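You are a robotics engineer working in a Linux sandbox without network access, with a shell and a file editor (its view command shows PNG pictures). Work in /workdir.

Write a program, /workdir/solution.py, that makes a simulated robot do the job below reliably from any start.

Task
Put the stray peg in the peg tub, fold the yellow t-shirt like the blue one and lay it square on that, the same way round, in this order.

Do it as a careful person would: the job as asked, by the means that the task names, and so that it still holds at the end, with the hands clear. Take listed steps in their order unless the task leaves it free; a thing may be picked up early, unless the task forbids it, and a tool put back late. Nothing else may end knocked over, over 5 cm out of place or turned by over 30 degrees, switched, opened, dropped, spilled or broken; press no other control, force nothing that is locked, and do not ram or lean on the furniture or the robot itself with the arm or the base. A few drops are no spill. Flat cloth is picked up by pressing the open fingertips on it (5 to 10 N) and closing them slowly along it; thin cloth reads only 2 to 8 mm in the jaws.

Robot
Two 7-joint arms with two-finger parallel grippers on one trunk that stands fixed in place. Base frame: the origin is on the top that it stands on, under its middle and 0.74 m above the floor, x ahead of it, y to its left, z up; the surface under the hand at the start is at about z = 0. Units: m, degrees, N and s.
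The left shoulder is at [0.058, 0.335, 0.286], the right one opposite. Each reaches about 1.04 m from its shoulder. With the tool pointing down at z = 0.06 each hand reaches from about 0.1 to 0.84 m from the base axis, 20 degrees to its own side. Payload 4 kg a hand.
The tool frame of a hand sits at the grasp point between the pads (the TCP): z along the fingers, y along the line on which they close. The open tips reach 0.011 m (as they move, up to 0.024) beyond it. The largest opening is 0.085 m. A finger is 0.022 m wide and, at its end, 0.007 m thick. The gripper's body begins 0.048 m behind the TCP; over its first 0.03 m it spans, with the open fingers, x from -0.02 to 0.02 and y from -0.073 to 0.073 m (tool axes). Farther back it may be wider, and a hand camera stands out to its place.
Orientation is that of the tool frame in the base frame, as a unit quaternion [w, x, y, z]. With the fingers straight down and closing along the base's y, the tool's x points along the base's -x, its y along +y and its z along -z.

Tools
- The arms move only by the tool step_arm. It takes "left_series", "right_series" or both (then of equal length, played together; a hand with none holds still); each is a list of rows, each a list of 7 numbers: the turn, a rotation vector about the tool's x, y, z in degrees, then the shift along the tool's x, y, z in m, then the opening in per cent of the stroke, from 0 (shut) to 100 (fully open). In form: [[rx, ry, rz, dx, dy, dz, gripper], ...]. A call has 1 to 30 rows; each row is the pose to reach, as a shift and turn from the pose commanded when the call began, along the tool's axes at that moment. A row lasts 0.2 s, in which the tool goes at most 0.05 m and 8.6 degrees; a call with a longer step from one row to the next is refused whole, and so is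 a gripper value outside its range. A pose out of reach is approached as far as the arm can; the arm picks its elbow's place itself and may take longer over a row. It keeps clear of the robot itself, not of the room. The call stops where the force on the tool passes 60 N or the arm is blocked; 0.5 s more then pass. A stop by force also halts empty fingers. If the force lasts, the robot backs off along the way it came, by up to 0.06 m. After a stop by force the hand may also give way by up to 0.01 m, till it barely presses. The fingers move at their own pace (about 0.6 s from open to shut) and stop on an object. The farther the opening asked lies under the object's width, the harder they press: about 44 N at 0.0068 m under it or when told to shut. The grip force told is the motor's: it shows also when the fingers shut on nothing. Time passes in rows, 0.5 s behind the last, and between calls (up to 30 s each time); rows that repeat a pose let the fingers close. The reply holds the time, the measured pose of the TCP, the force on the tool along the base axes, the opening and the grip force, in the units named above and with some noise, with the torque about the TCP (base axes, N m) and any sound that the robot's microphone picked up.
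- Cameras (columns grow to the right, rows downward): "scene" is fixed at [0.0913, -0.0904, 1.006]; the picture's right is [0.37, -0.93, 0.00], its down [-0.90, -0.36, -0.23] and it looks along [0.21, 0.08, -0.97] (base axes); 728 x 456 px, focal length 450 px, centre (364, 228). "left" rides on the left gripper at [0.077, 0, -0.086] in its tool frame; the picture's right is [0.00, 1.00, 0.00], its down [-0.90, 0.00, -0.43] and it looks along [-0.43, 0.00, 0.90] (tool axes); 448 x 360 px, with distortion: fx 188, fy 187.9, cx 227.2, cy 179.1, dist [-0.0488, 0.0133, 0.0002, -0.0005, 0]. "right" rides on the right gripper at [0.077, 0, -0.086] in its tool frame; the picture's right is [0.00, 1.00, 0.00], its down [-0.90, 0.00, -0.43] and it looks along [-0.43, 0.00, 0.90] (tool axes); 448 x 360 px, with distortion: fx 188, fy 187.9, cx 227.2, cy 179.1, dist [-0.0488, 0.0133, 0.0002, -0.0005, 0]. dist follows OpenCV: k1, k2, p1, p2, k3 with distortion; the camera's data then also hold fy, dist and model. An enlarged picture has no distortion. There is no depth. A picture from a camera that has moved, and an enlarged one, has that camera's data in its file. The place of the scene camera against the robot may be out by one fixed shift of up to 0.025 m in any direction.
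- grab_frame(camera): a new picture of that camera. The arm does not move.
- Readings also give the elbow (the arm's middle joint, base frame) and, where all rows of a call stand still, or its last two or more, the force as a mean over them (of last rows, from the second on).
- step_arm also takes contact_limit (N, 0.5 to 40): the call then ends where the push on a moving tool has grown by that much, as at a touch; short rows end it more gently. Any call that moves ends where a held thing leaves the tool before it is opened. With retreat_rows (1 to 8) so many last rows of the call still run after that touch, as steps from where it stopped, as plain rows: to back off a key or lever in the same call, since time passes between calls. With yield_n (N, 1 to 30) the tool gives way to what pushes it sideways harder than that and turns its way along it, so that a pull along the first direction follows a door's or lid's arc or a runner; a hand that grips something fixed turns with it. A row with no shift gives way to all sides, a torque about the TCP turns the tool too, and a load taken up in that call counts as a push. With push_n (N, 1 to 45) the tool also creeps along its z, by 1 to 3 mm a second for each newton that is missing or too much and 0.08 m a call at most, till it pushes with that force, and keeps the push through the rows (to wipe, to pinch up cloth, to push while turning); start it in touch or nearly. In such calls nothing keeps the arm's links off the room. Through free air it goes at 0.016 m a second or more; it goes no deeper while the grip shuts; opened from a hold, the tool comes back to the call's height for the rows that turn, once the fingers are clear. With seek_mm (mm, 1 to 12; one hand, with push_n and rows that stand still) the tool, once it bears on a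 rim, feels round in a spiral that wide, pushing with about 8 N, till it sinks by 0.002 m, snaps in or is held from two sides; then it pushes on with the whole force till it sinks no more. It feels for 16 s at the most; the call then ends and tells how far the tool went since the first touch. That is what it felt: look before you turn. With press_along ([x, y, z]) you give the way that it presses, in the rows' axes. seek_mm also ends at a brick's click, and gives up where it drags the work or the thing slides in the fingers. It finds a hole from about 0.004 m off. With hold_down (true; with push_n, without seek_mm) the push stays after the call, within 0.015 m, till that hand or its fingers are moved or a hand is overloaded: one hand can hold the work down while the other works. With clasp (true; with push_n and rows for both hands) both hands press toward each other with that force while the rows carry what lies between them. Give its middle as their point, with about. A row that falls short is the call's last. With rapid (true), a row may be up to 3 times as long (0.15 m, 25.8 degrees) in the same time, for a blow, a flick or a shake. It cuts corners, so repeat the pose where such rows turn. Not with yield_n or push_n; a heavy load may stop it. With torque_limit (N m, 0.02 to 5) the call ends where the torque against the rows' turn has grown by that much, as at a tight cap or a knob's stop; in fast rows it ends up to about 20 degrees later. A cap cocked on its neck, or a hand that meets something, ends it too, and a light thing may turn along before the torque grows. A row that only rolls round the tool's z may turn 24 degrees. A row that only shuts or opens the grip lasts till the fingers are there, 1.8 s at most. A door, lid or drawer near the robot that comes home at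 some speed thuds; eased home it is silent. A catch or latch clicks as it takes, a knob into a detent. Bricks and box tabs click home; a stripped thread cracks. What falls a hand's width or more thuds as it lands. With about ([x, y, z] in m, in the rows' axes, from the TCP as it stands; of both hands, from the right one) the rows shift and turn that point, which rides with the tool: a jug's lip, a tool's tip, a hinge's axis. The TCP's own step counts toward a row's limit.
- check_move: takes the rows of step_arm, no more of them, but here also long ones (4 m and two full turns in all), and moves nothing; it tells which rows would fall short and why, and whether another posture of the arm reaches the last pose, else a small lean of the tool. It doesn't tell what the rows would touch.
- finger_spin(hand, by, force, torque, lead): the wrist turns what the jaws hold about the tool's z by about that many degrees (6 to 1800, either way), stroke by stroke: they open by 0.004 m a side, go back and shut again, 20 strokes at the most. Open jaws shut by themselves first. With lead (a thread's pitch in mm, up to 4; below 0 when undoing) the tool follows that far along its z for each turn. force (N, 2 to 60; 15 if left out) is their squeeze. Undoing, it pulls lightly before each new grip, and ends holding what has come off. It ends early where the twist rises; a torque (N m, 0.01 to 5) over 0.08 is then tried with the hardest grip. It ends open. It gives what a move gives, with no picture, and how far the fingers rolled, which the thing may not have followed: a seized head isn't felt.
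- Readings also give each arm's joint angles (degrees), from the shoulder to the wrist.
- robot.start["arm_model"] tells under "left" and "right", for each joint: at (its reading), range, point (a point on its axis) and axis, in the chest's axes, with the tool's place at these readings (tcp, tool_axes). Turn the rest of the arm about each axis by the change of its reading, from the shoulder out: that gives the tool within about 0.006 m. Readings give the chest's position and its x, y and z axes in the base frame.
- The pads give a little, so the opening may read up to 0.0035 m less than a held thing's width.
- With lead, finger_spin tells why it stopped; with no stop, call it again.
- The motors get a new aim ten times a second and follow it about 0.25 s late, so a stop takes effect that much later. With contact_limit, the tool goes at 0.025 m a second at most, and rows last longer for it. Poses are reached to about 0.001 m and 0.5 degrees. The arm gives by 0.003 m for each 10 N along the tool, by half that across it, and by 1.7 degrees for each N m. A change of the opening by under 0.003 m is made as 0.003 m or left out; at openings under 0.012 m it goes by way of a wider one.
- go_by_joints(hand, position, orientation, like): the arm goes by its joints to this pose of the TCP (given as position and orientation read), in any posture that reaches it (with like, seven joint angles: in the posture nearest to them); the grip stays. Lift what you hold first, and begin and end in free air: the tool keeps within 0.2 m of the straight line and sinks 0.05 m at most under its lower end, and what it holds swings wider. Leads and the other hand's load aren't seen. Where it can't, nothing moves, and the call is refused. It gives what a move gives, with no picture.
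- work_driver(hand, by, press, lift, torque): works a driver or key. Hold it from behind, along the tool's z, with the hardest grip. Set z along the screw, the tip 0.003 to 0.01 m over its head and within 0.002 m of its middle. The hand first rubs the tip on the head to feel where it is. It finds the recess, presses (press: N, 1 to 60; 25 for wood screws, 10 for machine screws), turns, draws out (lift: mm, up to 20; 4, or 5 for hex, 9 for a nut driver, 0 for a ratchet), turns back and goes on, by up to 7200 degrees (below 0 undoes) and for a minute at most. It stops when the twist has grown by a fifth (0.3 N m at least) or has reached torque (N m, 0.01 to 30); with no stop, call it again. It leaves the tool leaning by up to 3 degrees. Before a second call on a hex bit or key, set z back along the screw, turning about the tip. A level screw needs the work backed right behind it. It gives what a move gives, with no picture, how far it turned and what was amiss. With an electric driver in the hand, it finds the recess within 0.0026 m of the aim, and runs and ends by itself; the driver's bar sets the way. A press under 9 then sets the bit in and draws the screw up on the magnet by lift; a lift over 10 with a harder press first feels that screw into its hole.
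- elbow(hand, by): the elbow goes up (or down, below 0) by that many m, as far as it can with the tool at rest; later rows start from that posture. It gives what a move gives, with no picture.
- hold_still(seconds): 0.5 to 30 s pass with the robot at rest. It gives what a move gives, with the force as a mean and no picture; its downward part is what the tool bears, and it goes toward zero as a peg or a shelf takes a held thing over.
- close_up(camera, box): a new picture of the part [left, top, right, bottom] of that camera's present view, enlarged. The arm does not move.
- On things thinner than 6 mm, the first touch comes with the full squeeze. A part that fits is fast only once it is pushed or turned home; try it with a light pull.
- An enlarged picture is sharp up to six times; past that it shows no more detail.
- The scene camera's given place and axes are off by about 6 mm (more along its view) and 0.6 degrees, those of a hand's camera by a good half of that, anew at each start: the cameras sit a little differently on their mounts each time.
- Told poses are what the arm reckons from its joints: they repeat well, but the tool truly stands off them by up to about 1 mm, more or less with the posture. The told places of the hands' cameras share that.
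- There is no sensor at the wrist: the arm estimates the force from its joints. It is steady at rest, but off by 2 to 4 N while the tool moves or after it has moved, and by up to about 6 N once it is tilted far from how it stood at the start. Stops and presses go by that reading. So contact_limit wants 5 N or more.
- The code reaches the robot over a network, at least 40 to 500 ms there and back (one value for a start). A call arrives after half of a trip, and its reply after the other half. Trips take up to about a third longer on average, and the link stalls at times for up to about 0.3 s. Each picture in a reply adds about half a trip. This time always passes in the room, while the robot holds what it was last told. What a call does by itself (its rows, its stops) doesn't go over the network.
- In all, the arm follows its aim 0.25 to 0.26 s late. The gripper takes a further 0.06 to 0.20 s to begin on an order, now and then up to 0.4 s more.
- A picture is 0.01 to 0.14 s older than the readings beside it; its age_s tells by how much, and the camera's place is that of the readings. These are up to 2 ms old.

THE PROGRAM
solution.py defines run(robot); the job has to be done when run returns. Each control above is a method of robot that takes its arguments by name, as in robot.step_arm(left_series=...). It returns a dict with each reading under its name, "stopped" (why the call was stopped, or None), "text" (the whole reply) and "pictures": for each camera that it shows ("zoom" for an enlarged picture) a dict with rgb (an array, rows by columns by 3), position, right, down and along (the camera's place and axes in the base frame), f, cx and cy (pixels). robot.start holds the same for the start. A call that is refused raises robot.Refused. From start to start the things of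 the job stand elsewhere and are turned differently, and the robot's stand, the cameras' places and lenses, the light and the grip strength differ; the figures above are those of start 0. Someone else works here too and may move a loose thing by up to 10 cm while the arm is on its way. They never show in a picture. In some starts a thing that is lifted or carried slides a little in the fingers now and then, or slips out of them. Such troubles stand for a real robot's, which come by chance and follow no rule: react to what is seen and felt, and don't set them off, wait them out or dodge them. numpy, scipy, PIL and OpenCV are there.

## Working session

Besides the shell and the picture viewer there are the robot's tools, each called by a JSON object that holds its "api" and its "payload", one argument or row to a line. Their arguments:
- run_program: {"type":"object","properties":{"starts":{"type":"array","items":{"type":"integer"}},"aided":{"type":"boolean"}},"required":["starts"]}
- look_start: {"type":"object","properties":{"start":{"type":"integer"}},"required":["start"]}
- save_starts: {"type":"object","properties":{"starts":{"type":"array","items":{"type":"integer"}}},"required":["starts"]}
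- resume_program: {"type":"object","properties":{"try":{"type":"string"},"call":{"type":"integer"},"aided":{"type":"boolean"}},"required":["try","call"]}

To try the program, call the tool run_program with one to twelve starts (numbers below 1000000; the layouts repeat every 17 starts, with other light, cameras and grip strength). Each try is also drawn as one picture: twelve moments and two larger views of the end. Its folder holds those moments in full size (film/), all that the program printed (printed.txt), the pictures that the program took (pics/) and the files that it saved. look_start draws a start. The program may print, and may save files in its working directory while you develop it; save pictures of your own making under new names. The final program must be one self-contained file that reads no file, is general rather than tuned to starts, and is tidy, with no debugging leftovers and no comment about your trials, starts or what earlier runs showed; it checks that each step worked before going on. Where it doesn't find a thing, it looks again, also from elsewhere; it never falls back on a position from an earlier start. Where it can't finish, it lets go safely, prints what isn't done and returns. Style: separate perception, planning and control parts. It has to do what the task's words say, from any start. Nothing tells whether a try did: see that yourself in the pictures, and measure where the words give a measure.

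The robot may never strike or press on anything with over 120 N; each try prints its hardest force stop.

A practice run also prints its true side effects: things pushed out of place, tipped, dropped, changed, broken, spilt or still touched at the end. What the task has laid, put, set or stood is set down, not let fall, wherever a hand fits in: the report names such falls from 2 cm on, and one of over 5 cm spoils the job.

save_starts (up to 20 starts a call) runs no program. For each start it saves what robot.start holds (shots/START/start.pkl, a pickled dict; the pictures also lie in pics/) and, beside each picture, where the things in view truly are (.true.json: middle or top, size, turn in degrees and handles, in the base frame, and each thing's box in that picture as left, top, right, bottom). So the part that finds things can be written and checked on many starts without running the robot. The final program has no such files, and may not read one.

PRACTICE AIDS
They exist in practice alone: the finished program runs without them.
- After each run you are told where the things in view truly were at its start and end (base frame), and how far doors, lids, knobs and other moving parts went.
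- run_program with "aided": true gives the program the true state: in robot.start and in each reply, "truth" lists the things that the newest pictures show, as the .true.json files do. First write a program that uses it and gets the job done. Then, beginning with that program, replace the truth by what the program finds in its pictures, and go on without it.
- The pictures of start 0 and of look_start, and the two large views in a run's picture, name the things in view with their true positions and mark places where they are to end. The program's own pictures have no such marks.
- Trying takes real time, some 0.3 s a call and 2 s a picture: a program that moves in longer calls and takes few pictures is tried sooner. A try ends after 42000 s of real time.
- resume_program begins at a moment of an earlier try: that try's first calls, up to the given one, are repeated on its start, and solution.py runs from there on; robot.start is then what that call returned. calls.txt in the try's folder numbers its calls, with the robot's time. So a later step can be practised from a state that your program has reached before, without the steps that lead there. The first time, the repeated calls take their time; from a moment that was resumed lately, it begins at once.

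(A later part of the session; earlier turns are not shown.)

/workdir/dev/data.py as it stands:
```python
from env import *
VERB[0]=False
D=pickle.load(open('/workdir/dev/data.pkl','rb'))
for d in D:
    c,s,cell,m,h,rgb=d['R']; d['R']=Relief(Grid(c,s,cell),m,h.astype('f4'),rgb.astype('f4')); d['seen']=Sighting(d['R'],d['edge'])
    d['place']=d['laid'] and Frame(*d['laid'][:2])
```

{"api": "run_program", "payload": {
  "starts": [58,59,60,61,62,63,64,65,66,67,68,69],
  "aided": true
}}

```text
start 58: the program ran to its end; ended at 339 s after 174 calls; force stops 0; side effects: none; picture: runs/029_start58/film.png
truly, at the start (base frame, m): stray peg middle [0.114, -0.088, 0.005], turned -159.0 degrees; peg tub top [0.327, -0.102, 0.004], turned 55.0 degrees; yellow t-shirt middle [0.331, 0.202, 0.022], its own corners (two of the hem, then the upper outer ends) [[0.382, 0.216, 0.005], [0.364, 0.204, 0.002], [0.286, 0.253, 0.001], [0.427, 0.137, 0.001]], the middle of its top edge [0.291, 0.151, 0.002], 23% lying open; peg tub middle [0.327, -0.102, 0.02], turned 55.0 degrees; folded blue t-shirt middle [0.313, 0.511, 0.031], turned 87.0 degrees; folded green t-shirt middle [0.314, 0.523, 0.01], turned 84.0 degrees
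truly, at the end (base frame, m): stray peg middle [0.33, -0.101, 0.009], turned -126.0 degrees; peg tub top [0.327, -0.102, 0.004], turned 54.0 degrees; yellow t-shirt middle [0.342, 0.233, 0.002], its own corners (two of the hem, then the upper outer ends) [[0.136, 0.098, 0.02], [0.16, 0.386, 0.02], [0.468, 0.459, 0.007], [0.445, -0.008, 0.011]], the middle of its top edge [0.507, 0.231, -0.046], 87% lying open; folded blue t-shirt middle [0.32, 0.517, 0.031], turned 85.0 degrees; folded green t-shirt middle [0.315, 0.524, 0.01], turned 84.0 degrees; peg tub middle [0.327, -0.102, 0.02], turned 54.0 degrees

start 59: the program ran to its end; ended at 258 s after 156 calls; force stops 0; side effects: none; picture: runs/029_start59/film.png
truly, at the start (base frame, m): stray peg middle [0.335, -0.024, 0.005], turned 78.0 degrees; peg tub top [0.469, -0.197, 0.004], turned 91.0 degrees; yellow t-shirt middle [0.465, 0.144, 0.022], its own corners (two of the hem, then the upper outer ends) [[0.512, 0.167, 0.005], [0.497, 0.153, 0.002], [0.412, 0.186, 0.001], [0.57, 0.097, 0.001]], the middle of its top edge [0.434, 0.087, 0.002], 23% lying open; peg tub middle [0.469, -0.197, 0.02], turned 91.0 degrees; folded blue t-shirt middle [0.4, 0.362, 0.031], turned 84.0 degrees; folded green t-shirt middle [0.402, 0.376, 0.01], turned 81.0 degrees
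truly, at the end (base frame, m): stray peg middle [0.469, -0.199, 0.009], turned 90.0 degrees; peg tub top [0.469, -0.197, 0.004], turned 91.0 degrees; yellow t-shirt middle [0.416, 0.355, 0.058], its own corners (two of the hem, then the upper outer ends) [[0.342, 0.328, 0.051], [0.407, 0.437, 0.043], [0.366, 0.375, 0.056], [0.351, 0.365, 0.052]], the middle of its top edge [0.286, 0.354, 0.043], 30% lying open

start 60: the program ran to its end; ended at 256 s after 160 calls; force stops 0; side effects: none; picture: runs/029_start60/film.png
truly, at the start (base frame, m): stray peg middle [0.228, -0.028, 0.005], turned 23.0 degrees; peg tub top [0.472, -0.08, 0.004], turned 55.0 degrees; yellow t-shirt middle [0.365, 0.178, 0.022], its own corners (two of the hem, then the upper outer ends) [[0.417, 0.178, 0.005], [0.397, 0.172, 0.002], [0.336, 0.24, 0.001], [0.438, 0.089, 0.001]], the middle of its top edge [0.311, 0.141, 0.002], 23% lying open; peg tub middle [0.472, -0.08, 0.02], turned 55.0 degrees
truly, at the end (base frame, m): stray peg middle [0.471, -0.08, 0.009], turned 56.0 degrees; peg tub top [0.472, -0.08, 0.004], turned 55.0 degrees; yellow t-shirt middle [0.324, 0.516, 0.054], its own corners (two of the hem, then the upper outer ends) [[0.244, 0.471, 0.057], [0.323, 0.629, 0.021], [0.316, 0.566, 0.055], [0.253, 0.548, 0.052]], the middle of its top edge [0.185, 0.539, 0.035], 33% lying open

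start 61: the program ran to its end; ended at 313 s after 156 calls; force stops 0; side effects: none; picture: runs/029_start61/film.png
truly, at the start (base frame, m): stray peg middle [0.327, -0.015, 0.005], turned 157.0 degrees; peg tub top [0.473, -0.218, 0.004], turned 59.0 degrees; yellow t-shirt middle [0.465, 0.177, 0.022], its own corners (two of the hem, then the upper outer ends) [[0.515, 0.192, 0.005], [0.498, 0.18, 0.002], [0.419, 0.227, 0.001], [0.562, 0.114, 0.001]], the middle of its top edge [0.425, 0.125, 0.002], 23% lying open; peg tub middle [0.473, -0.218, 0.02], turned 59.0 degrees; folded blue t-shirt middle [0.316, 0.416, 0.031], turned 84.0 degrees; folded green t-shirt middle [0.318, 0.43, 0.01], turned 81.0 degrees
truly, at the end (base frame, m): stray peg middle [0.476, -0.217, 0.009], turned -120.0 degrees; peg tub top [0.473, -0.218, 0.004], turned 59.0 degrees; yellow t-shirt middle [0.315, 0.436, 0.057], its own corners (two of the hem, then the upper outer ends) [[0.256, 0.35, 0.065], [0.325, 0.466, 0.043], [0.274, 0.465, 0.046], [0.231, 0.366, 0.044]], the middle of its top edge [0.219, 0.508, 0.013], 30% lying open

start 62: the program ran to its end; ended at 315 s after 176 calls; force stops 1, the hardest at 67 N; side effects: none; picture: runs/029_start62/film.png
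truly, at the start (base frame, m): stray peg middle [0.104, -0.005, 0.005], turned -100.0 degrees; peg tub top [0.346, -0.099, 0.004], turned -102.0 degrees; yellow t-shirt middle [0.315, 0.164, 0.022], its own corners (two of the hem, then the upper outer ends) [[0.367, 0.159, 0.005], [0.347, 0.155, 0.002], [0.292, 0.228, 0.001], [0.381, 0.069, 0.001]], the middle of its top edge [0.259, 0.132, 0.002], 23% lying open; peg tub middle [0.346, -0.099, 0.02], turned -102.0 degrees; folded blue t-shirt middle [0.324, 0.459, 0.031], turned 118.0 degrees; folded green t-shirt middle [0.322, 0.471, 0.01], turned 116.0 degrees
truly, at the end (base frame, m): stray peg middle [0.273, -0.167, 0.009], turned -104.0 degrees; peg tub top [0.274, -0.187, 0.004], turned -93.0 degrees; yellow t-shirt middle [0.351, 0.111, 0.004], its own corners (two of the hem, then the upper outer ends) [[0.103, 0.01, 0.015], [0.157, 0.305, 0.003], [0.506, 0.325, 0.003], [0.385, -0.08, 0.001]], the middle of its top edge [0.545, 0.072, -0.006], 95% lying open; folded blue t-shirt middle [0.324, 0.459, 0.031], turned 118.0 degrees; folded green t-shirt middle [0.321, 0.471, 0.01], turned 115.0 degrees; peg tub middle [0.274, -0.187, 0.02], turned -93.0 degrees

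start 63: the program ran to its end; ended at 301 s after 159 calls; force stops 0; side effects: none; picture: runs/029_start63/film.png
truly, at the start (base frame, m): stray peg middle [0.337, -0.089, 0.005], turned 159.0 degrees; peg tub top [0.538, -0.273, 0.004], turned 118.0 degrees; yellow t-shirt middle [0.424, 0.049, 0.022], its own corners (two of the hem, then the upper outer ends) [[0.476, 0.047, 0.005], [0.456, 0.041, 0.002], [0.395, 0.111, 0.001], [0.496, -0.042, 0.001]], the middle of its top edge [0.37, 0.012, 0.002], 23% lying open; peg tub middle [0.538, -0.273, 0.02], turned 118.0 degrees; folded blue t-shirt middle [0.44, 0.26, 0.031], turned 108.0 degrees; folded green t-shirt middle [0.438, 0.264, 0.01], turned 105.0 degrees
truly, at the end (base frame, m): stray peg middle [0.54, -0.276, 0.009], turned 119.0 degrees; peg tub top [0.538, -0.273, 0.004], turned 118.0 degrees; yellow t-shirt middle [0.464, 0.275, 0.062], its own corners (two of the hem, then the upper outer ends) [[0.389, 0.209, 0.043], [0.43, 0.31, 0.049], [0.443, 0.299, 0.055], [0.406, 0.233, 0.045]], the middle of its top edge [0.358, 0.253, 0.043], 24% lying open; folded blue t-shirt middle [0.438, 0.261, 0.031], turned 106.0 degrees; folded green t-shirt middle [0.438, 0.264, 0.01], turned 105.0 degrees

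start 64: the program ran to its end; ended at 386 s after 173 calls; force stops 0; side effects: none; picture: runs/029_start64/film.png
truly, at the start (base frame, m): stray peg middle [0.368, -0.135, 0.005], turned 58.0 degrees; peg tub top [0.406, -0.301, 0.004], turned 75.0 degrees; yellow t-shirt middle [0.422, 0.146, 0.022], its own corners (two of the hem, then the upper outer ends) [[0.47, 0.167, 0.005], [0.455, 0.153, 0.002], [0.371, 0.191, 0.001], [0.526, 0.095, 0.001]], the middle of its top edge [0.389, 0.09, 0.002], 23% lying open; peg tub middle [0.406, -0.301, 0.02], turned 75.0 degrees; folded blue t-shirt middle [0.316, 0.39, 0.031], turned 76.0 degrees; folded green t-shirt middle [0.32, 0.4, 0.01], turned 74.0 degrees
truly, at the end (base frame, m): stray peg middle [0.404, -0.308, 0.009], turned 75.0 degrees; peg tub top [0.406, -0.301, 0.004], turned 75.0 degrees; yellow t-shirt middle [0.305, 0.033, 0.006], its own corners (two of the hem, then the upper outer ends) [[0.497, -0.118, 0.002], [0.478, 0.175, 0.002], [0.2, 0.27, 0.001], [0.238, -0.195, 0.001]], the middle of its top edge [0.326, 0.045, 0.006], 67% lying open; folded blue t-shirt middle [0.316, 0.39, 0.031], turned 76.0 degrees; folded green t-shirt middle [0.32, 0.4, 0.01], turned 74.0 degrees; peg tub middle [0.406, -0.301, 0.02], turned 75.0 degrees

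start 65: the program ran to its end; ended at 367 s after 180 calls; force stops 0; side effects: none; picture: runs/029_start65/film.png
truly, at the start (base frame, m): stray peg middle [0.267, 0.062, 0.005], turned 72.0 degrees; peg tub top [0.454, -0.102, 0.004], turned 77.0 degrees; yellow t-shirt middle [0.401, 0.153, 0.022], its own corners (two of the hem, then the upper outer ends) [[0.446, 0.181, 0.005], [0.433, 0.165, 0.002], [0.344, 0.19, 0.001], [0.511, 0.116, 0.001]], the middle of its top edge [0.376, 0.093, 0.002], 23% lying open; peg tub middle [0.454, -0.102, 0.02], turned 77.0 degrees; folded blue t-shirt middle [0.306, 0.531, 0.031], turned 61.0 degrees; folded green t-shirt middle [0.313, 0.533, 0.01], turned 59.0 degrees
truly, at the end (base frame, m): stray peg middle [0.451, -0.107, 0.009], turned 77.0 degrees; peg tub top [0.454, -0.102, 0.004], turned 77.0 degrees; yellow t-shirt middle [0.31, 0.539, 0.056], its own corners (two of the hem, then the upper outer ends) [[0.221, 0.471, 0.057], [0.313, 0.66, 0.023], [0.269, 0.602, 0.051], [0.24, 0.52, 0.054]], the middle of its top edge [0.192, 0.589, 0.037], 32% lying open

start 66: the program ran to its end; ended at 357 s after 183 calls; force stops 0; side effects: none; picture: runs/029_start66/film.png
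truly, at the start (base frame, m): stray peg middle [0.281, -0.307, 0.005], turned 38.0 degrees; peg tub top [0.485, -0.406, 0.004], turned 90.0 degrees; yellow t-shirt middle [0.375, -0.073, 0.022], its own corners (two of the hem, then the upper outer ends) [[0.428, -0.072, 0.005], [0.408, -0.078, 0.002], [0.345, -0.012, 0.001], [0.451, -0.16, 0.001]], the middle of its top edge [0.323, -0.112, 0.002], 23% lying open; folded blue t-shirt middle [0.378, 0.251, 0.031], turned 123.0 degrees; folded green t-shirt middle [0.376, 0.262, 0.01], turned 121.0 degrees; peg tub middle [0.485, -0.406, 0.02], turned 90.0 degrees
truly, at the end (base frame, m): stray peg middle [0.487, -0.41, 0.009], turned 90.0 degrees; peg tub top [0.485, -0.406, 0.004], turned 90.0 degrees; yellow t-shirt middle [0.38, 0.24, 0.054], its own corners (two of the hem, then the upper outer ends) [[0.34, 0.126, 0.036], [0.279, 0.303, 0.036], [0.341, 0.208, 0.048], [0.345, 0.229, 0.047]], the middle of its top edge [0.326, 0.123, 0.037], 30% lying open; folded blue t-shirt middle [0.378, 0.251, 0.031], turned 123.0 degrees; folded green t-shirt middle [0.376, 0.262, 0.01], turned 121.0 degrees

start 67: the program ran to its end; ended at 394 s after 217 calls; force stops 0; side effects: none; picture: runs/029_start67/film.png
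truly, at the start (base frame, m): stray peg middle [0.293, -0.005, 0.005], turned -109.0 degrees; peg tub top [0.39, -0.185, 0.004], turned 95.0 degrees; yellow t-shirt middle [0.357, 0.214, 0.022], its own corners (two of the hem, then the upper outer ends) [[0.408, 0.227, 0.005], [0.391, 0.216, 0.002], [0.313, 0.265, 0.001], [0.452, 0.148, 0.001]], the middle of its top edge [0.316, 0.163, 0.002], 23% lying open; peg tub middle [0.39, -0.185, 0.02], turned 95.0 degrees; folded blue t-shirt middle [0.394, 0.488, 0.031], turned 110.0 degrees; folded green t-shirt middle [0.392, 0.495, 0.01], turned 108.0 degrees
truly, at the end (base frame, m): stray peg middle [0.39, -0.183, 0.009], turned -84.0 degrees; peg tub top [0.39, -0.185, 0.004], turned 95.0 degrees; yellow t-shirt middle [0.424, 0.496, 0.057], its own corners (two of the hem, then the upper outer ends) [[0.435, 0.437, 0.054], [0.371, 0.564, 0.053], [0.384, 0.454, 0.059], [0.389, 0.441, 0.047]], the middle of its top edge [0.305, 0.422, 0.043], 31% lying open; folded blue t-shirt middle [0.394, 0.488, 0.031], turned 110.0 degrees

start 68: the program ran to its end; ended at 377 s after 195 calls; force stops 0; side effects: none; picture: runs/029_start68/film.png
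truly, at the start (base frame, m): stray peg middle [0.174, -0.028, 0.005], turned 8.0 degrees; peg tub top [0.484, -0.132, 0.004], turned 73.0 degrees; yellow t-shirt middle [0.357, 0.124, 0.022], its own corners (two of the hem, then the upper outer ends) [[0.407, 0.113, 0.005], [0.387, 0.111, 0.002], [0.341, 0.191, 0.001], [0.409, 0.021, 0.001]], the middle of its top edge [0.296, 0.1, 0.002], 23% lying open; peg tub middle [0.484, -0.132, 0.02], turned 73.0 degrees; folded blue t-shirt middle [0.257, 0.454, 0.031], turned 88.0 degrees
truly, at the end (base frame, m): stray peg middle [0.482, -0.132, 0.009], turned 73.0 degrees; peg tub top [0.484, -0.132, 0.004], turned 73.0 degrees; yellow t-shirt middle [0.374, 0.136, 0.004], its own corners (two of the hem, then the upper outer ends) [[0.275, -0.086, 0.012], [0.157, 0.204, 0.014], [0.375, 0.332, 0.001], [0.563, -0.041, 0.013]], the middle of its top edge [0.557, 0.213, 0.002], 89% lying open; peg tub middle [0.484, -0.132, 0.02], turned 73.0 degrees; folded blue t-shirt middle [0.257, 0.454, 0.031], turned 88.0 degrees; folded green t-shirt middle [0.258, 0.465, 0.01], turned 86.0 degrees

start 69: the program ran to its end; ended at 314 s after 177 calls; force stops 0; side effects: none; picture: runs/029_start69/film.png
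truly, at the start (base frame, m): stray peg middle [0.318, -0.033, 0.005], turned -45.0 degrees; peg tub top [0.473, -0.133, 0.004], turned 80.0 degrees; yellow t-shirt middle [0.33, 0.151, 0.022], its own corners (two of the hem, then the upper outer ends) [[0.383, 0.151, 0.005], [0.363, 0.145, 0.002], [0.3, 0.211, 0.001], [0.406, 0.063, 0.001]], the middle of its top edge [0.278, 0.112, 0.002], 23% lying open; peg tub middle [0.473, -0.133, 0.02], turned 80.0 degrees; folded blue t-shirt middle [0.307, 0.48, 0.031], turned 62.0 degrees; folded green t-shirt middle [0.314, 0.482, 0.01], turned 60.0 degrees
truly, at the end (base frame, m): stray peg middle [0.477, -0.126, 0.009], turned -100.0 degrees; peg tub top [0.473, -0.133, 0.004], turned 80.0 degrees; yellow t-shirt middle [0.252, 0.157, 0.006], its own corners (two of the hem, then the upper outer ends) [[0.396, -0.067, 0.002], [0.478, 0.243, 0.01], [0.194, 0.415, 0.009], [0.139, -0.042, 0.01]], the middle of its top edge [0.249, 0.18, 0.008], 72% lying open; folded blue t-shirt middle [0.307, 0.48, 0.031], turned 62.0 degrees; folded green t-shirt middle [0.314, 0.482, 0.01], turned 60.0 degrees; peg tub middle [0.473, -0.133, 0.02], turned 80.0 degrees
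```

```bash
cd /workdir; for d in runs/029_*; do echo "== $d"; grep -E 'HELD|MISSED|>>|check|FAIL|RESULT|HALF|STRIP|PACKET|FINAL|PLAN|peg in tub' $d/log.txt | sed -E 's/PLAN ([a-z]+) .* (-?[0-9]+) ([0-9.]+)$/\1(\2,\3)/; s/HELD span ([0-9.]+).*/\1/' | cut -c1-170 | tr '\n' ' '; echo; done
```

```text
== runs/029_start58
  peg in tub 0.24 corners(-72,0.57) MISSED ['left'] 0.353 corners(-61,1.38) 0.229     >> ['left hand out of reach, approached as far as the arm can: row 5 (row 5: the arm would meet the other arm; short by 0.013 m and 0.0 degrees)'] [[65.9, 36.1, -5.0, corners(88,0.55) 0.331 corners(-55,0.95) 0.402 corners(33,0.01) 0.317 sleeves(-21,1.13) 0.450 corners(-46,0.75) 0.421 corners(-43,0.95)     >> ['stopped in row 5 (left hand): the held thing left the tool; the commanded pose is now the measured one'] [[-13.1, 2.9, -4.4, 75.6, 0.0, 101.9, 42.4], [32.7, 12.7 0.478 corners(84,1.13) 0.434 hem(7,0.05) 0.313 FAILURE the shirt could not be spread flat 
== runs/029_start59
  peg in tub 0.27 corners(-83,0.54) 0.419 corners(41,0.22) 0.478 corners(33,0.66) 0.520 hem(-13,0.0) 0.325 move(0,0.0) HALF wider 7 shift 9.0 1.9 [ 0.084 -0.153] move(0,0.0) STRIP [-0.449 -0.014] 91/-83 106/-104 104/-102 100/-99 97/-97 90/-95 83/-88 97/-85 wid=0.4 sid=0.4 hem=0.4 move(0,0.68) PACKET 2.1 [-0.257 -0.021] 66/-70 106/-107 106/-105 102/-103 94/-101 len=0.1 wid=0.7 sid=0.3 squ=0.4 move(0,0.43) FINAL [-0.125  0.112] 86/-93 101/-102 99/-109 97/-112 96/-103 len=0.1 wid=0.5 sid=0.4 squ=0.4 edg=0.6 tur=0.1 col=0.5 smo=0.7 RESULT stacked 
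== runs/029_start60
  peg in tub 0.23 corners(-41,0.18) 0.341 corners(74,0.25) 0.309 corners(84,0.57) 0.509 hem(-14,0.04) 0.336 move(0,0.86) HALF wider 4 shift 10.0 3.2 [ 0.11  -0.153] move(0,0.0) STRIP [-0.445 -0.018] 68/-86 78/-86 87/-87 90/-87 94/-92 97/-96 99/-98 116/-100 wid=0.6 sid=1.6 hem=-0.1 move(0,2.22) PACKET -2.6 [-0.258 -0.023] 60/-81 77/-86 116/-108 111/-106 101/-107 len=0.1 wid=0.9 sid=0.8 squ=1.0 move(0,1.44) FINAL [-0.13   0.119] 107/-101 111/-103 106/-105 85/-108 55/-106 len=0.8 wid=0.4 sid=0.8 squ=1.0 edg=1.3 tur=1.0 col=0.8 smo=0.6 RESULT stacked 
== runs/029_start61
  peg in tub 0.26 corners(50,0.05)     >> ['stopped in row 9 (right hand): the held thing left the tool; the commanded pose is now the measured one'] [[9.8, 7.0, 10.5, 71.0, -1.5, 102.2, -8.3], [34.9, 13.9 0.453 corners(-76,0.37) 0.444 corners(27,0.08) 0.492 hem(-21,0.0) 0.302 move(0,0.06) HALF wider 3 shift 2.0 -2.1 [ 0.077 -0.152] move(0,0.0) STRIP [-0.426 -0.022] 65/-75 101/-100 99/-100 97/-97 93/-92 91/-91 91/-90 86/-87 wid=0.2 sid=0.3 hem=0.4 move(0,1.36) PACKET -1.1 [-0.252 -0.035] 49/-53 100/-101 105/-102 95/-97 88/-95 len=0.7 wid=0.3 sid=0.4 squ=0.5 move(0,0.91) FINAL [-0.137  0.091] 46/-82 120/-90 124/-98 121/-100 88/-62 len=0.2 wid=0.8 sid=0.5 squ=1.7 edg=1.3 tur=0.0 col=0.8 smo=0.8 RESULT stacked 
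== runs/029_start62
  peg in tub 0.21 corners(-50,0.39) 0.417     >> ['stopped in row 22 (left hand): the force on the tool passed its limit at 67 N (the readings are from after the stop); the commanded pose is now the measured one' corners(57,0.15) 0.478 corners(-3,0.0) 0.501 corners(0,0.0) 0.520 corners(-10,0.05) 0.228 corners(-50,1.27) 0.506 hem(-29,0.06) MISSED ['right'] corners(-58,1.16) 0.508 corners(-74,1.9) 0.376 hem(-75,0.44) 0.308 FAILURE the shirt could not be spread flat 
== runs/029_start63
  peg in tub 0.25 corners(-44,0.03) 0.341 corners(61,1.15) 0.485 corners(22,0.6) 0.519 hem(-10,0.0) 0.310   check: right hand would fall short: row 10, 11 (row 10: the arm would meet the robot's body; short by 0.002 m and 20.0 degrees; another posture of the arm reaches the l move(0,0.22) HALF wider 2 shift 5.0 -1.9 [ 0.067 -0.153] move(0,0.44) STRIP [-0.421 -0.022] 70/-68 102/-102 99/-97 97/-93 93/-93 88/-91 80/-87 85/-80 wid=0.2 sid=0.4 hem=0.4 move(0,1.82) PACKET -1.6 [-0.256 -0.03 ] 62/-42 99/-99 99/-102 99/-97 99/-101 len=0.3 wid=0.3 sid=0.3 squ=0.1 move(0,1.09) FINAL [-0.099  0.109] 110/-92 113/-91 101/-98 98/-103 8/-76 len=0.6 wid=0.2 sid=0.6 squ=0.6 edg=0.7 tur=0.8 col=0.2 smo=0.9 RESULT stacked 
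== runs/029_start64
  peg in tub 0.28 corners(43,0.03) 0.406 corners(46,0.45) 0.473 corners(36,0.72) 0.421 corners(46,0.55) 0.471 corners(-2,0.05) 0.519 corners(37,0.68) 0.517 hem(-7,0.0) 0.307 sleeves(-5,0.0) 0.503 hem(-7,0.0) 0.321 sleeves(-8,0.0) 0.503 FAILURE the shirt could not be spread flat 
== runs/029_start65
  peg in tub 0.26 corners(83,0.4) 0.419 corners(57,0.11) 0.381 hem(-101,3.62) MISSED ['right'] hem(-105,3.75) MISSED ['right'] 0.303 hem(10,0.65) 0.291 move(0,0.31) HALF wider -2 shift 9.0 -0.2 [ 0.075 -0.152]   check: left hand would fall short: row 9, 10 (row 9: the arm would meet the robot's body; short by 0.001 m and 8.0 degrees; another posture of the arm reaches the last  move(0,0.07) STRIP [-0.429 -0.015] 77/-77 89/-87 89/-88 86/-87 85/-87 84/-85 80/-81 78/-69 wid=0.2 sid=0.1 hem=0.3 move(0,1.62) PACKET -0.9 [-0.26  -0.025] 64/-54 87/-89 90/-88 93/-94 96/-92 len=0.1 wid=0.1 sid=0.4 squ=0.2 move(0,2.25) FINAL [-0.125  0.115] 93/-78 111/-99 134/-105 116/-101 90/-86 len=0.3 wid=1.1 sid=1.7 squ=0.6 edg=1.6 tur=0.2 col=0.5 smo=0.6 RESULT stacked 
== runs/029_start66
  peg in tub 0.27 corners(-58,0.14) MISSED ['left'] 0.335 corners(-32,0.25) 0.450 corners(-36,0.11) 0.372 sleeves(-73,0.37) 0.488 hem(-16,0.0) 0.311 move(0,0.07) HALF wider -3 shift 8.0 3.2 [ 0.085 -0.153] move(0,0.4) STRIP [-0.421 -0.02 ] 80/-77 90/-94 90/-91 90/-88 90/-89 89/-91 87/-91 100/-88 wid=0.3 sid=0.4 hem=0.1 move(0,1.06) PACKET -4.9 [-0.247 -0.03 ] 60/-56 87/-94 98/-93 94/-92 93/-92 len=0.5 wid=0.1 sid=0.6 squ=0.2 move(0,0.51) FINAL [-0.141  0.094] 95/-90 101/-110 111/-118 106/-115 51/-97 len=0.3 wid=0.9 sid=0.7 squ=1.4 edg=1.7 tur=0.9 col=0.5 smo=0.6 RESULT stacked 
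== runs/029_start67
  peg in tub 0.24 corners(-71,0.48) 0.388 corners(52,0.34) 0.485 corners(42,0.18) 0.459 hem(8,0.0) 0.325 sleeves(-24,0.14) 0.485 hem(0,0.0) 0.318 sleeves(-16,0.08) 0.469 hem(-4,0.0) 0.316 move(0,0.29) HALF wider 4 shift 2.0 0.1 [ 0.073 -0.152]   check: left hand would fall short: row 9, 10 (row 9: the arm would meet the robot's body; short by 0.002 m and 9.0 degrees; another posture of the arm reaches the last  move(0,0.0) STRIP [-0.416 -0.024] 59/-84 94/-94 92/-93 91/-90 88/-87 84/-82 83/-76 99/-80 wid=0.2 sid=0.5 hem=0.4 move(0,1.49) PACKET -0.9 [-0.288 -0.038] 38/29 93/-92 94/-94 97/-103 100/-94 len=0.8 wid=0.0 sid=0.8 squ=0.1 move(0,3.31) FINAL [-0.122  0.135] 93/-79 91/-93 84/-95 84/-101 79/-100 len=0.9 wid=0.4 sid=0.2 squ=0.3 edg=0.9 tur=0.6 col=0.2 smo=0.6 RESULT stacked 
== runs/029_start68
    >> ['heard: thud', 'stopped in row 4 (right hand): the held thing left the tool; the commanded pose is now the measured one'] [[35.5, 25.8, -15.7, 115.5, 5.9, 44.3, -   peg in tub 0.02   peg in tub 0.25 corners(-29,0.14) 0.338 corners(5,0.45) 0.488 hem(48,0.04) 0.321 hem(-40,0.05) MISSED ['right'] 0.315 sleeves(-20,0.04) 0.444 hem(-17,0.0) 0.318 sleeves(-24,0.0) MISSED ['left'] corners(-33,0.27) 0.460 hem(-16,0.0) 0.312 hem(-19,1.56) 0.328 FAILURE the shirt could not be spread flat 
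== runs/029_start69
  peg in tub 0.24 corners(-42,0.23) 0.337 corners(2,0.4) 0.495 corners(42,0.7)     >> ['stopped in row 6 (right hand): the held thing left the tool; the commanded pose is now the measured one'] [[19.6, 13.3, 14.6, 113.2, -3.9, 54.0, 33.0], [42.5, 1. 0.453 corners(77,0.29) 0.475 hem(10,0.0) 0.338   check: left hand would fall short: row 8 (row 8: the arm would meet the robot's body; short by 0.006 m and 0.0 degrees; no clear posture reaches the last pose from here sleeves(-7,0.0) 0.453 turn(0,0.0) 0.323 hem(92,0.58) 0.311 sleeves(-21,0.02) 0.402 corners(-12,0.76) 0.472 FAILURE the shirt could not be spread flat 
```

```bash
cd /workdir/dev; cat t29.py t21.py see.py t30.py
```

```text
from see import *
run,_,st=sys.argv[1].partition(':'); ims=[];labs=[]
for s in st.split(','):
    fs=sorted(glob.glob(f'/workdir/runs/{run}_start{s}/look*.pkl'))[-3:]
    for j,f in enumerate(fs):
        d=load(f); R=d['relief']
        if j==2: R=replace(R,height=R.height-.042)
        a,b,px=draw(R,size=320,hm=.05,span=.33 if j else .5)
        if j==2:
            t=d['truth']['folded blue t-shirt']; F=Frame(vec(*t['centre'][:2]),t['yaw']-90)
            for im in (a,b):
                cv2.polylines(im,[np.array([px(F.world((x*.1145,y*.0945))) for x,y in((1,1),(1,-1),(-1,-1),(-1,1))])],True,(255,255,255),1)
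                for c in d['truth']['yellow t-shirt']['corners']: cv2.circle(im,px(c),3,(0,0,255),-1)
        ims+=[b] if j==0 else [a,b]; labs+=[s]*(1+(j>0))
sheet(ims,5,'/workdir/pics/a.png',labels=labs)
from see import *
run,_,st=sys.argv[1].partition(':'); k=int(sys.argv[2]) if len(sys.argv)>2 else 5; size=int(sys.argv[3]) if len(sys.argv)>3 else 330
ims=[];labs=[]
for s in st.split(','):
    fs=sorted(glob.glob(f'/workdir/runs/{run}_start{s}/look*.pkl'))[-k:]
    for j,f in enumerate(fs):
        ims.append(panel(f,size,span=0.33 if len(fs)-j<=2 else 0.52)[0]); labs.append(f'{s}.{int(f[-6:-4])}')
sheet(ims,k,'/workdir/pics/a.png',labels=labs)
"""see.py RUN[:start,..] [first last] [size] [h]: looks of runs, one row per start"""
from env import *
def panel(f,size,hm=0.05,span=0.56):
    d=load(f); R=d['relief']; a,b,px=draw(R,size=size,hm=hm,span=span)
    t=d['truth'].get('yellow t-shirt')
    for im in (a,b):
        if t:
            for p,c in zip(t['own_corners']+[t['neck']],[(255,0,0),(255,255,0),(0,0,255),(255,0,255),(255,255,255)]): cv2.circle(im,px(p),3,c,-1)
        hf=f.replace('look','hold')
        if os.path.exists(hf):
            H=load(hf)
            for h,q in (H.pinches if hasattr(H,'pinches') else H).items():
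                n=heading(q.side+90)*q.gap/2; cv2.line(im,px(q.p[:2]-n),px(q.p[:2]+n),(0,255,0) if h=='left' else (255,255,255),2)
    return a,b,d
if __name__=='__main__':
    run,_,st=sys.argv[1].partition(':'); A=sys.argv[2:]
    lo,hi=(int(A[0]),int(A[1])) if len(A)>1 else (1,99); size=int(A[2]) if len(A)>2 else 300; H='h' in A
    ds=[f'/workdir/runs/{run}_start{s}' for s in st.split(',')] if st else sorted(glob.glob(f'/workdir/runs/{run}_*'),key=lambda d:int(d.split('start')[1]))
    rows=[];labs=[]
    for d in ds:
        fs=sorted(glob.glob(d+'/look*.pkl')); fs=fs[lo:] if lo<0 else [f for f in fs if lo<=int(f[-6:-4])<=hi]
        ps=[panel(f,size,span=0.3 if 'z' in A else 0.56) for f in fs]
        rows.append([p[0] for p in ps]); labs.append([f"{d.split('start')[1]}.{int(f[-6:-4])}" for f in fs])
        if H: rows.append([p[1] for p in ps]); labs.append(['']*len(ps))
    n=max(map(len,rows)); blank=np.zeros_like(rows[0][0])
    per=max(1,1650//(n*size))
    if H and per>1:
        rows=[r+[blank]*(n-len(r)) for r in rows]; labs=[l+['']*(n-len(l)) for l in labs]
    sheet([x for r in rows for x in r+[blank]*(n-len(r))],n*per,'/workdir/pics/a.png',labels=[x for l in labs for x in l+['']*(n-len(l))])
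from data import *
o=[]
for d in D:
    s=d['seen']
    if s.fit.misfit<.008 and d['lay'] and d['lay'][0]=='hem':
        n=s.fit.local(d['truth'][4,:2]); L=s.fit.local(d['R'].outline); top=L[L[:,0]>L[:,0].max()-.06]
        # collar by the outline's level lines
        m=[ (lambda P:(P[:,1].max()+P[:,1].min())/2)(L[L[:,0]>x]) if (L[:,0]>x).any() else np.nan for x in (-.015,-.03)]
        o.append(f"{d['name'][1:]} {n[0]*1000:.0f},{n[1]*1000:+.0f} ({m[0]*1000:+.0f} {m[1]*1000:+.0f})")
print(' | '.join(o))
for n in ('028:47.5','028:48.9','028:51.9'):
    N={d['name']:d for d in D}; b,k=n.split('.'); k=int(k); F=N[n]['seen'].fit
    for j in range(4):
        d=N[f'{b}.{k+j}']; St=Strip.of(d['R'],F); print(d['name'],'neck',(F.local(d['truth'][4,:2])*1000).round(),*['%d/%d' % tuple(St.edges(x - 0.02, x) * 1000) for x in (-.06,-.12,-.2,-.3,-.38)],end=' ')
        hf=d['file'].replace('look','hold')
        if j<3:
            H=load(hf); print({h[0]:((F.local(q.p[:2])*1000).round().astype(int).tolist(),(F.local(H.path[-1][h].p[:2])*1000).round().astype(int).tolist(),round(wrap(2*(q.side+90-F.angle))/2)) for h,q in H.pinches.items()},end='')
        print()
```

```bash
cd /workdir/dev; python3 t29.py 029:59,60,61,63 >/dev/null; cp ../pics/a.png ../pics/b.png; python3 t29.py 029:65,66,67 >/dev/null
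```

```text
(no output)
```

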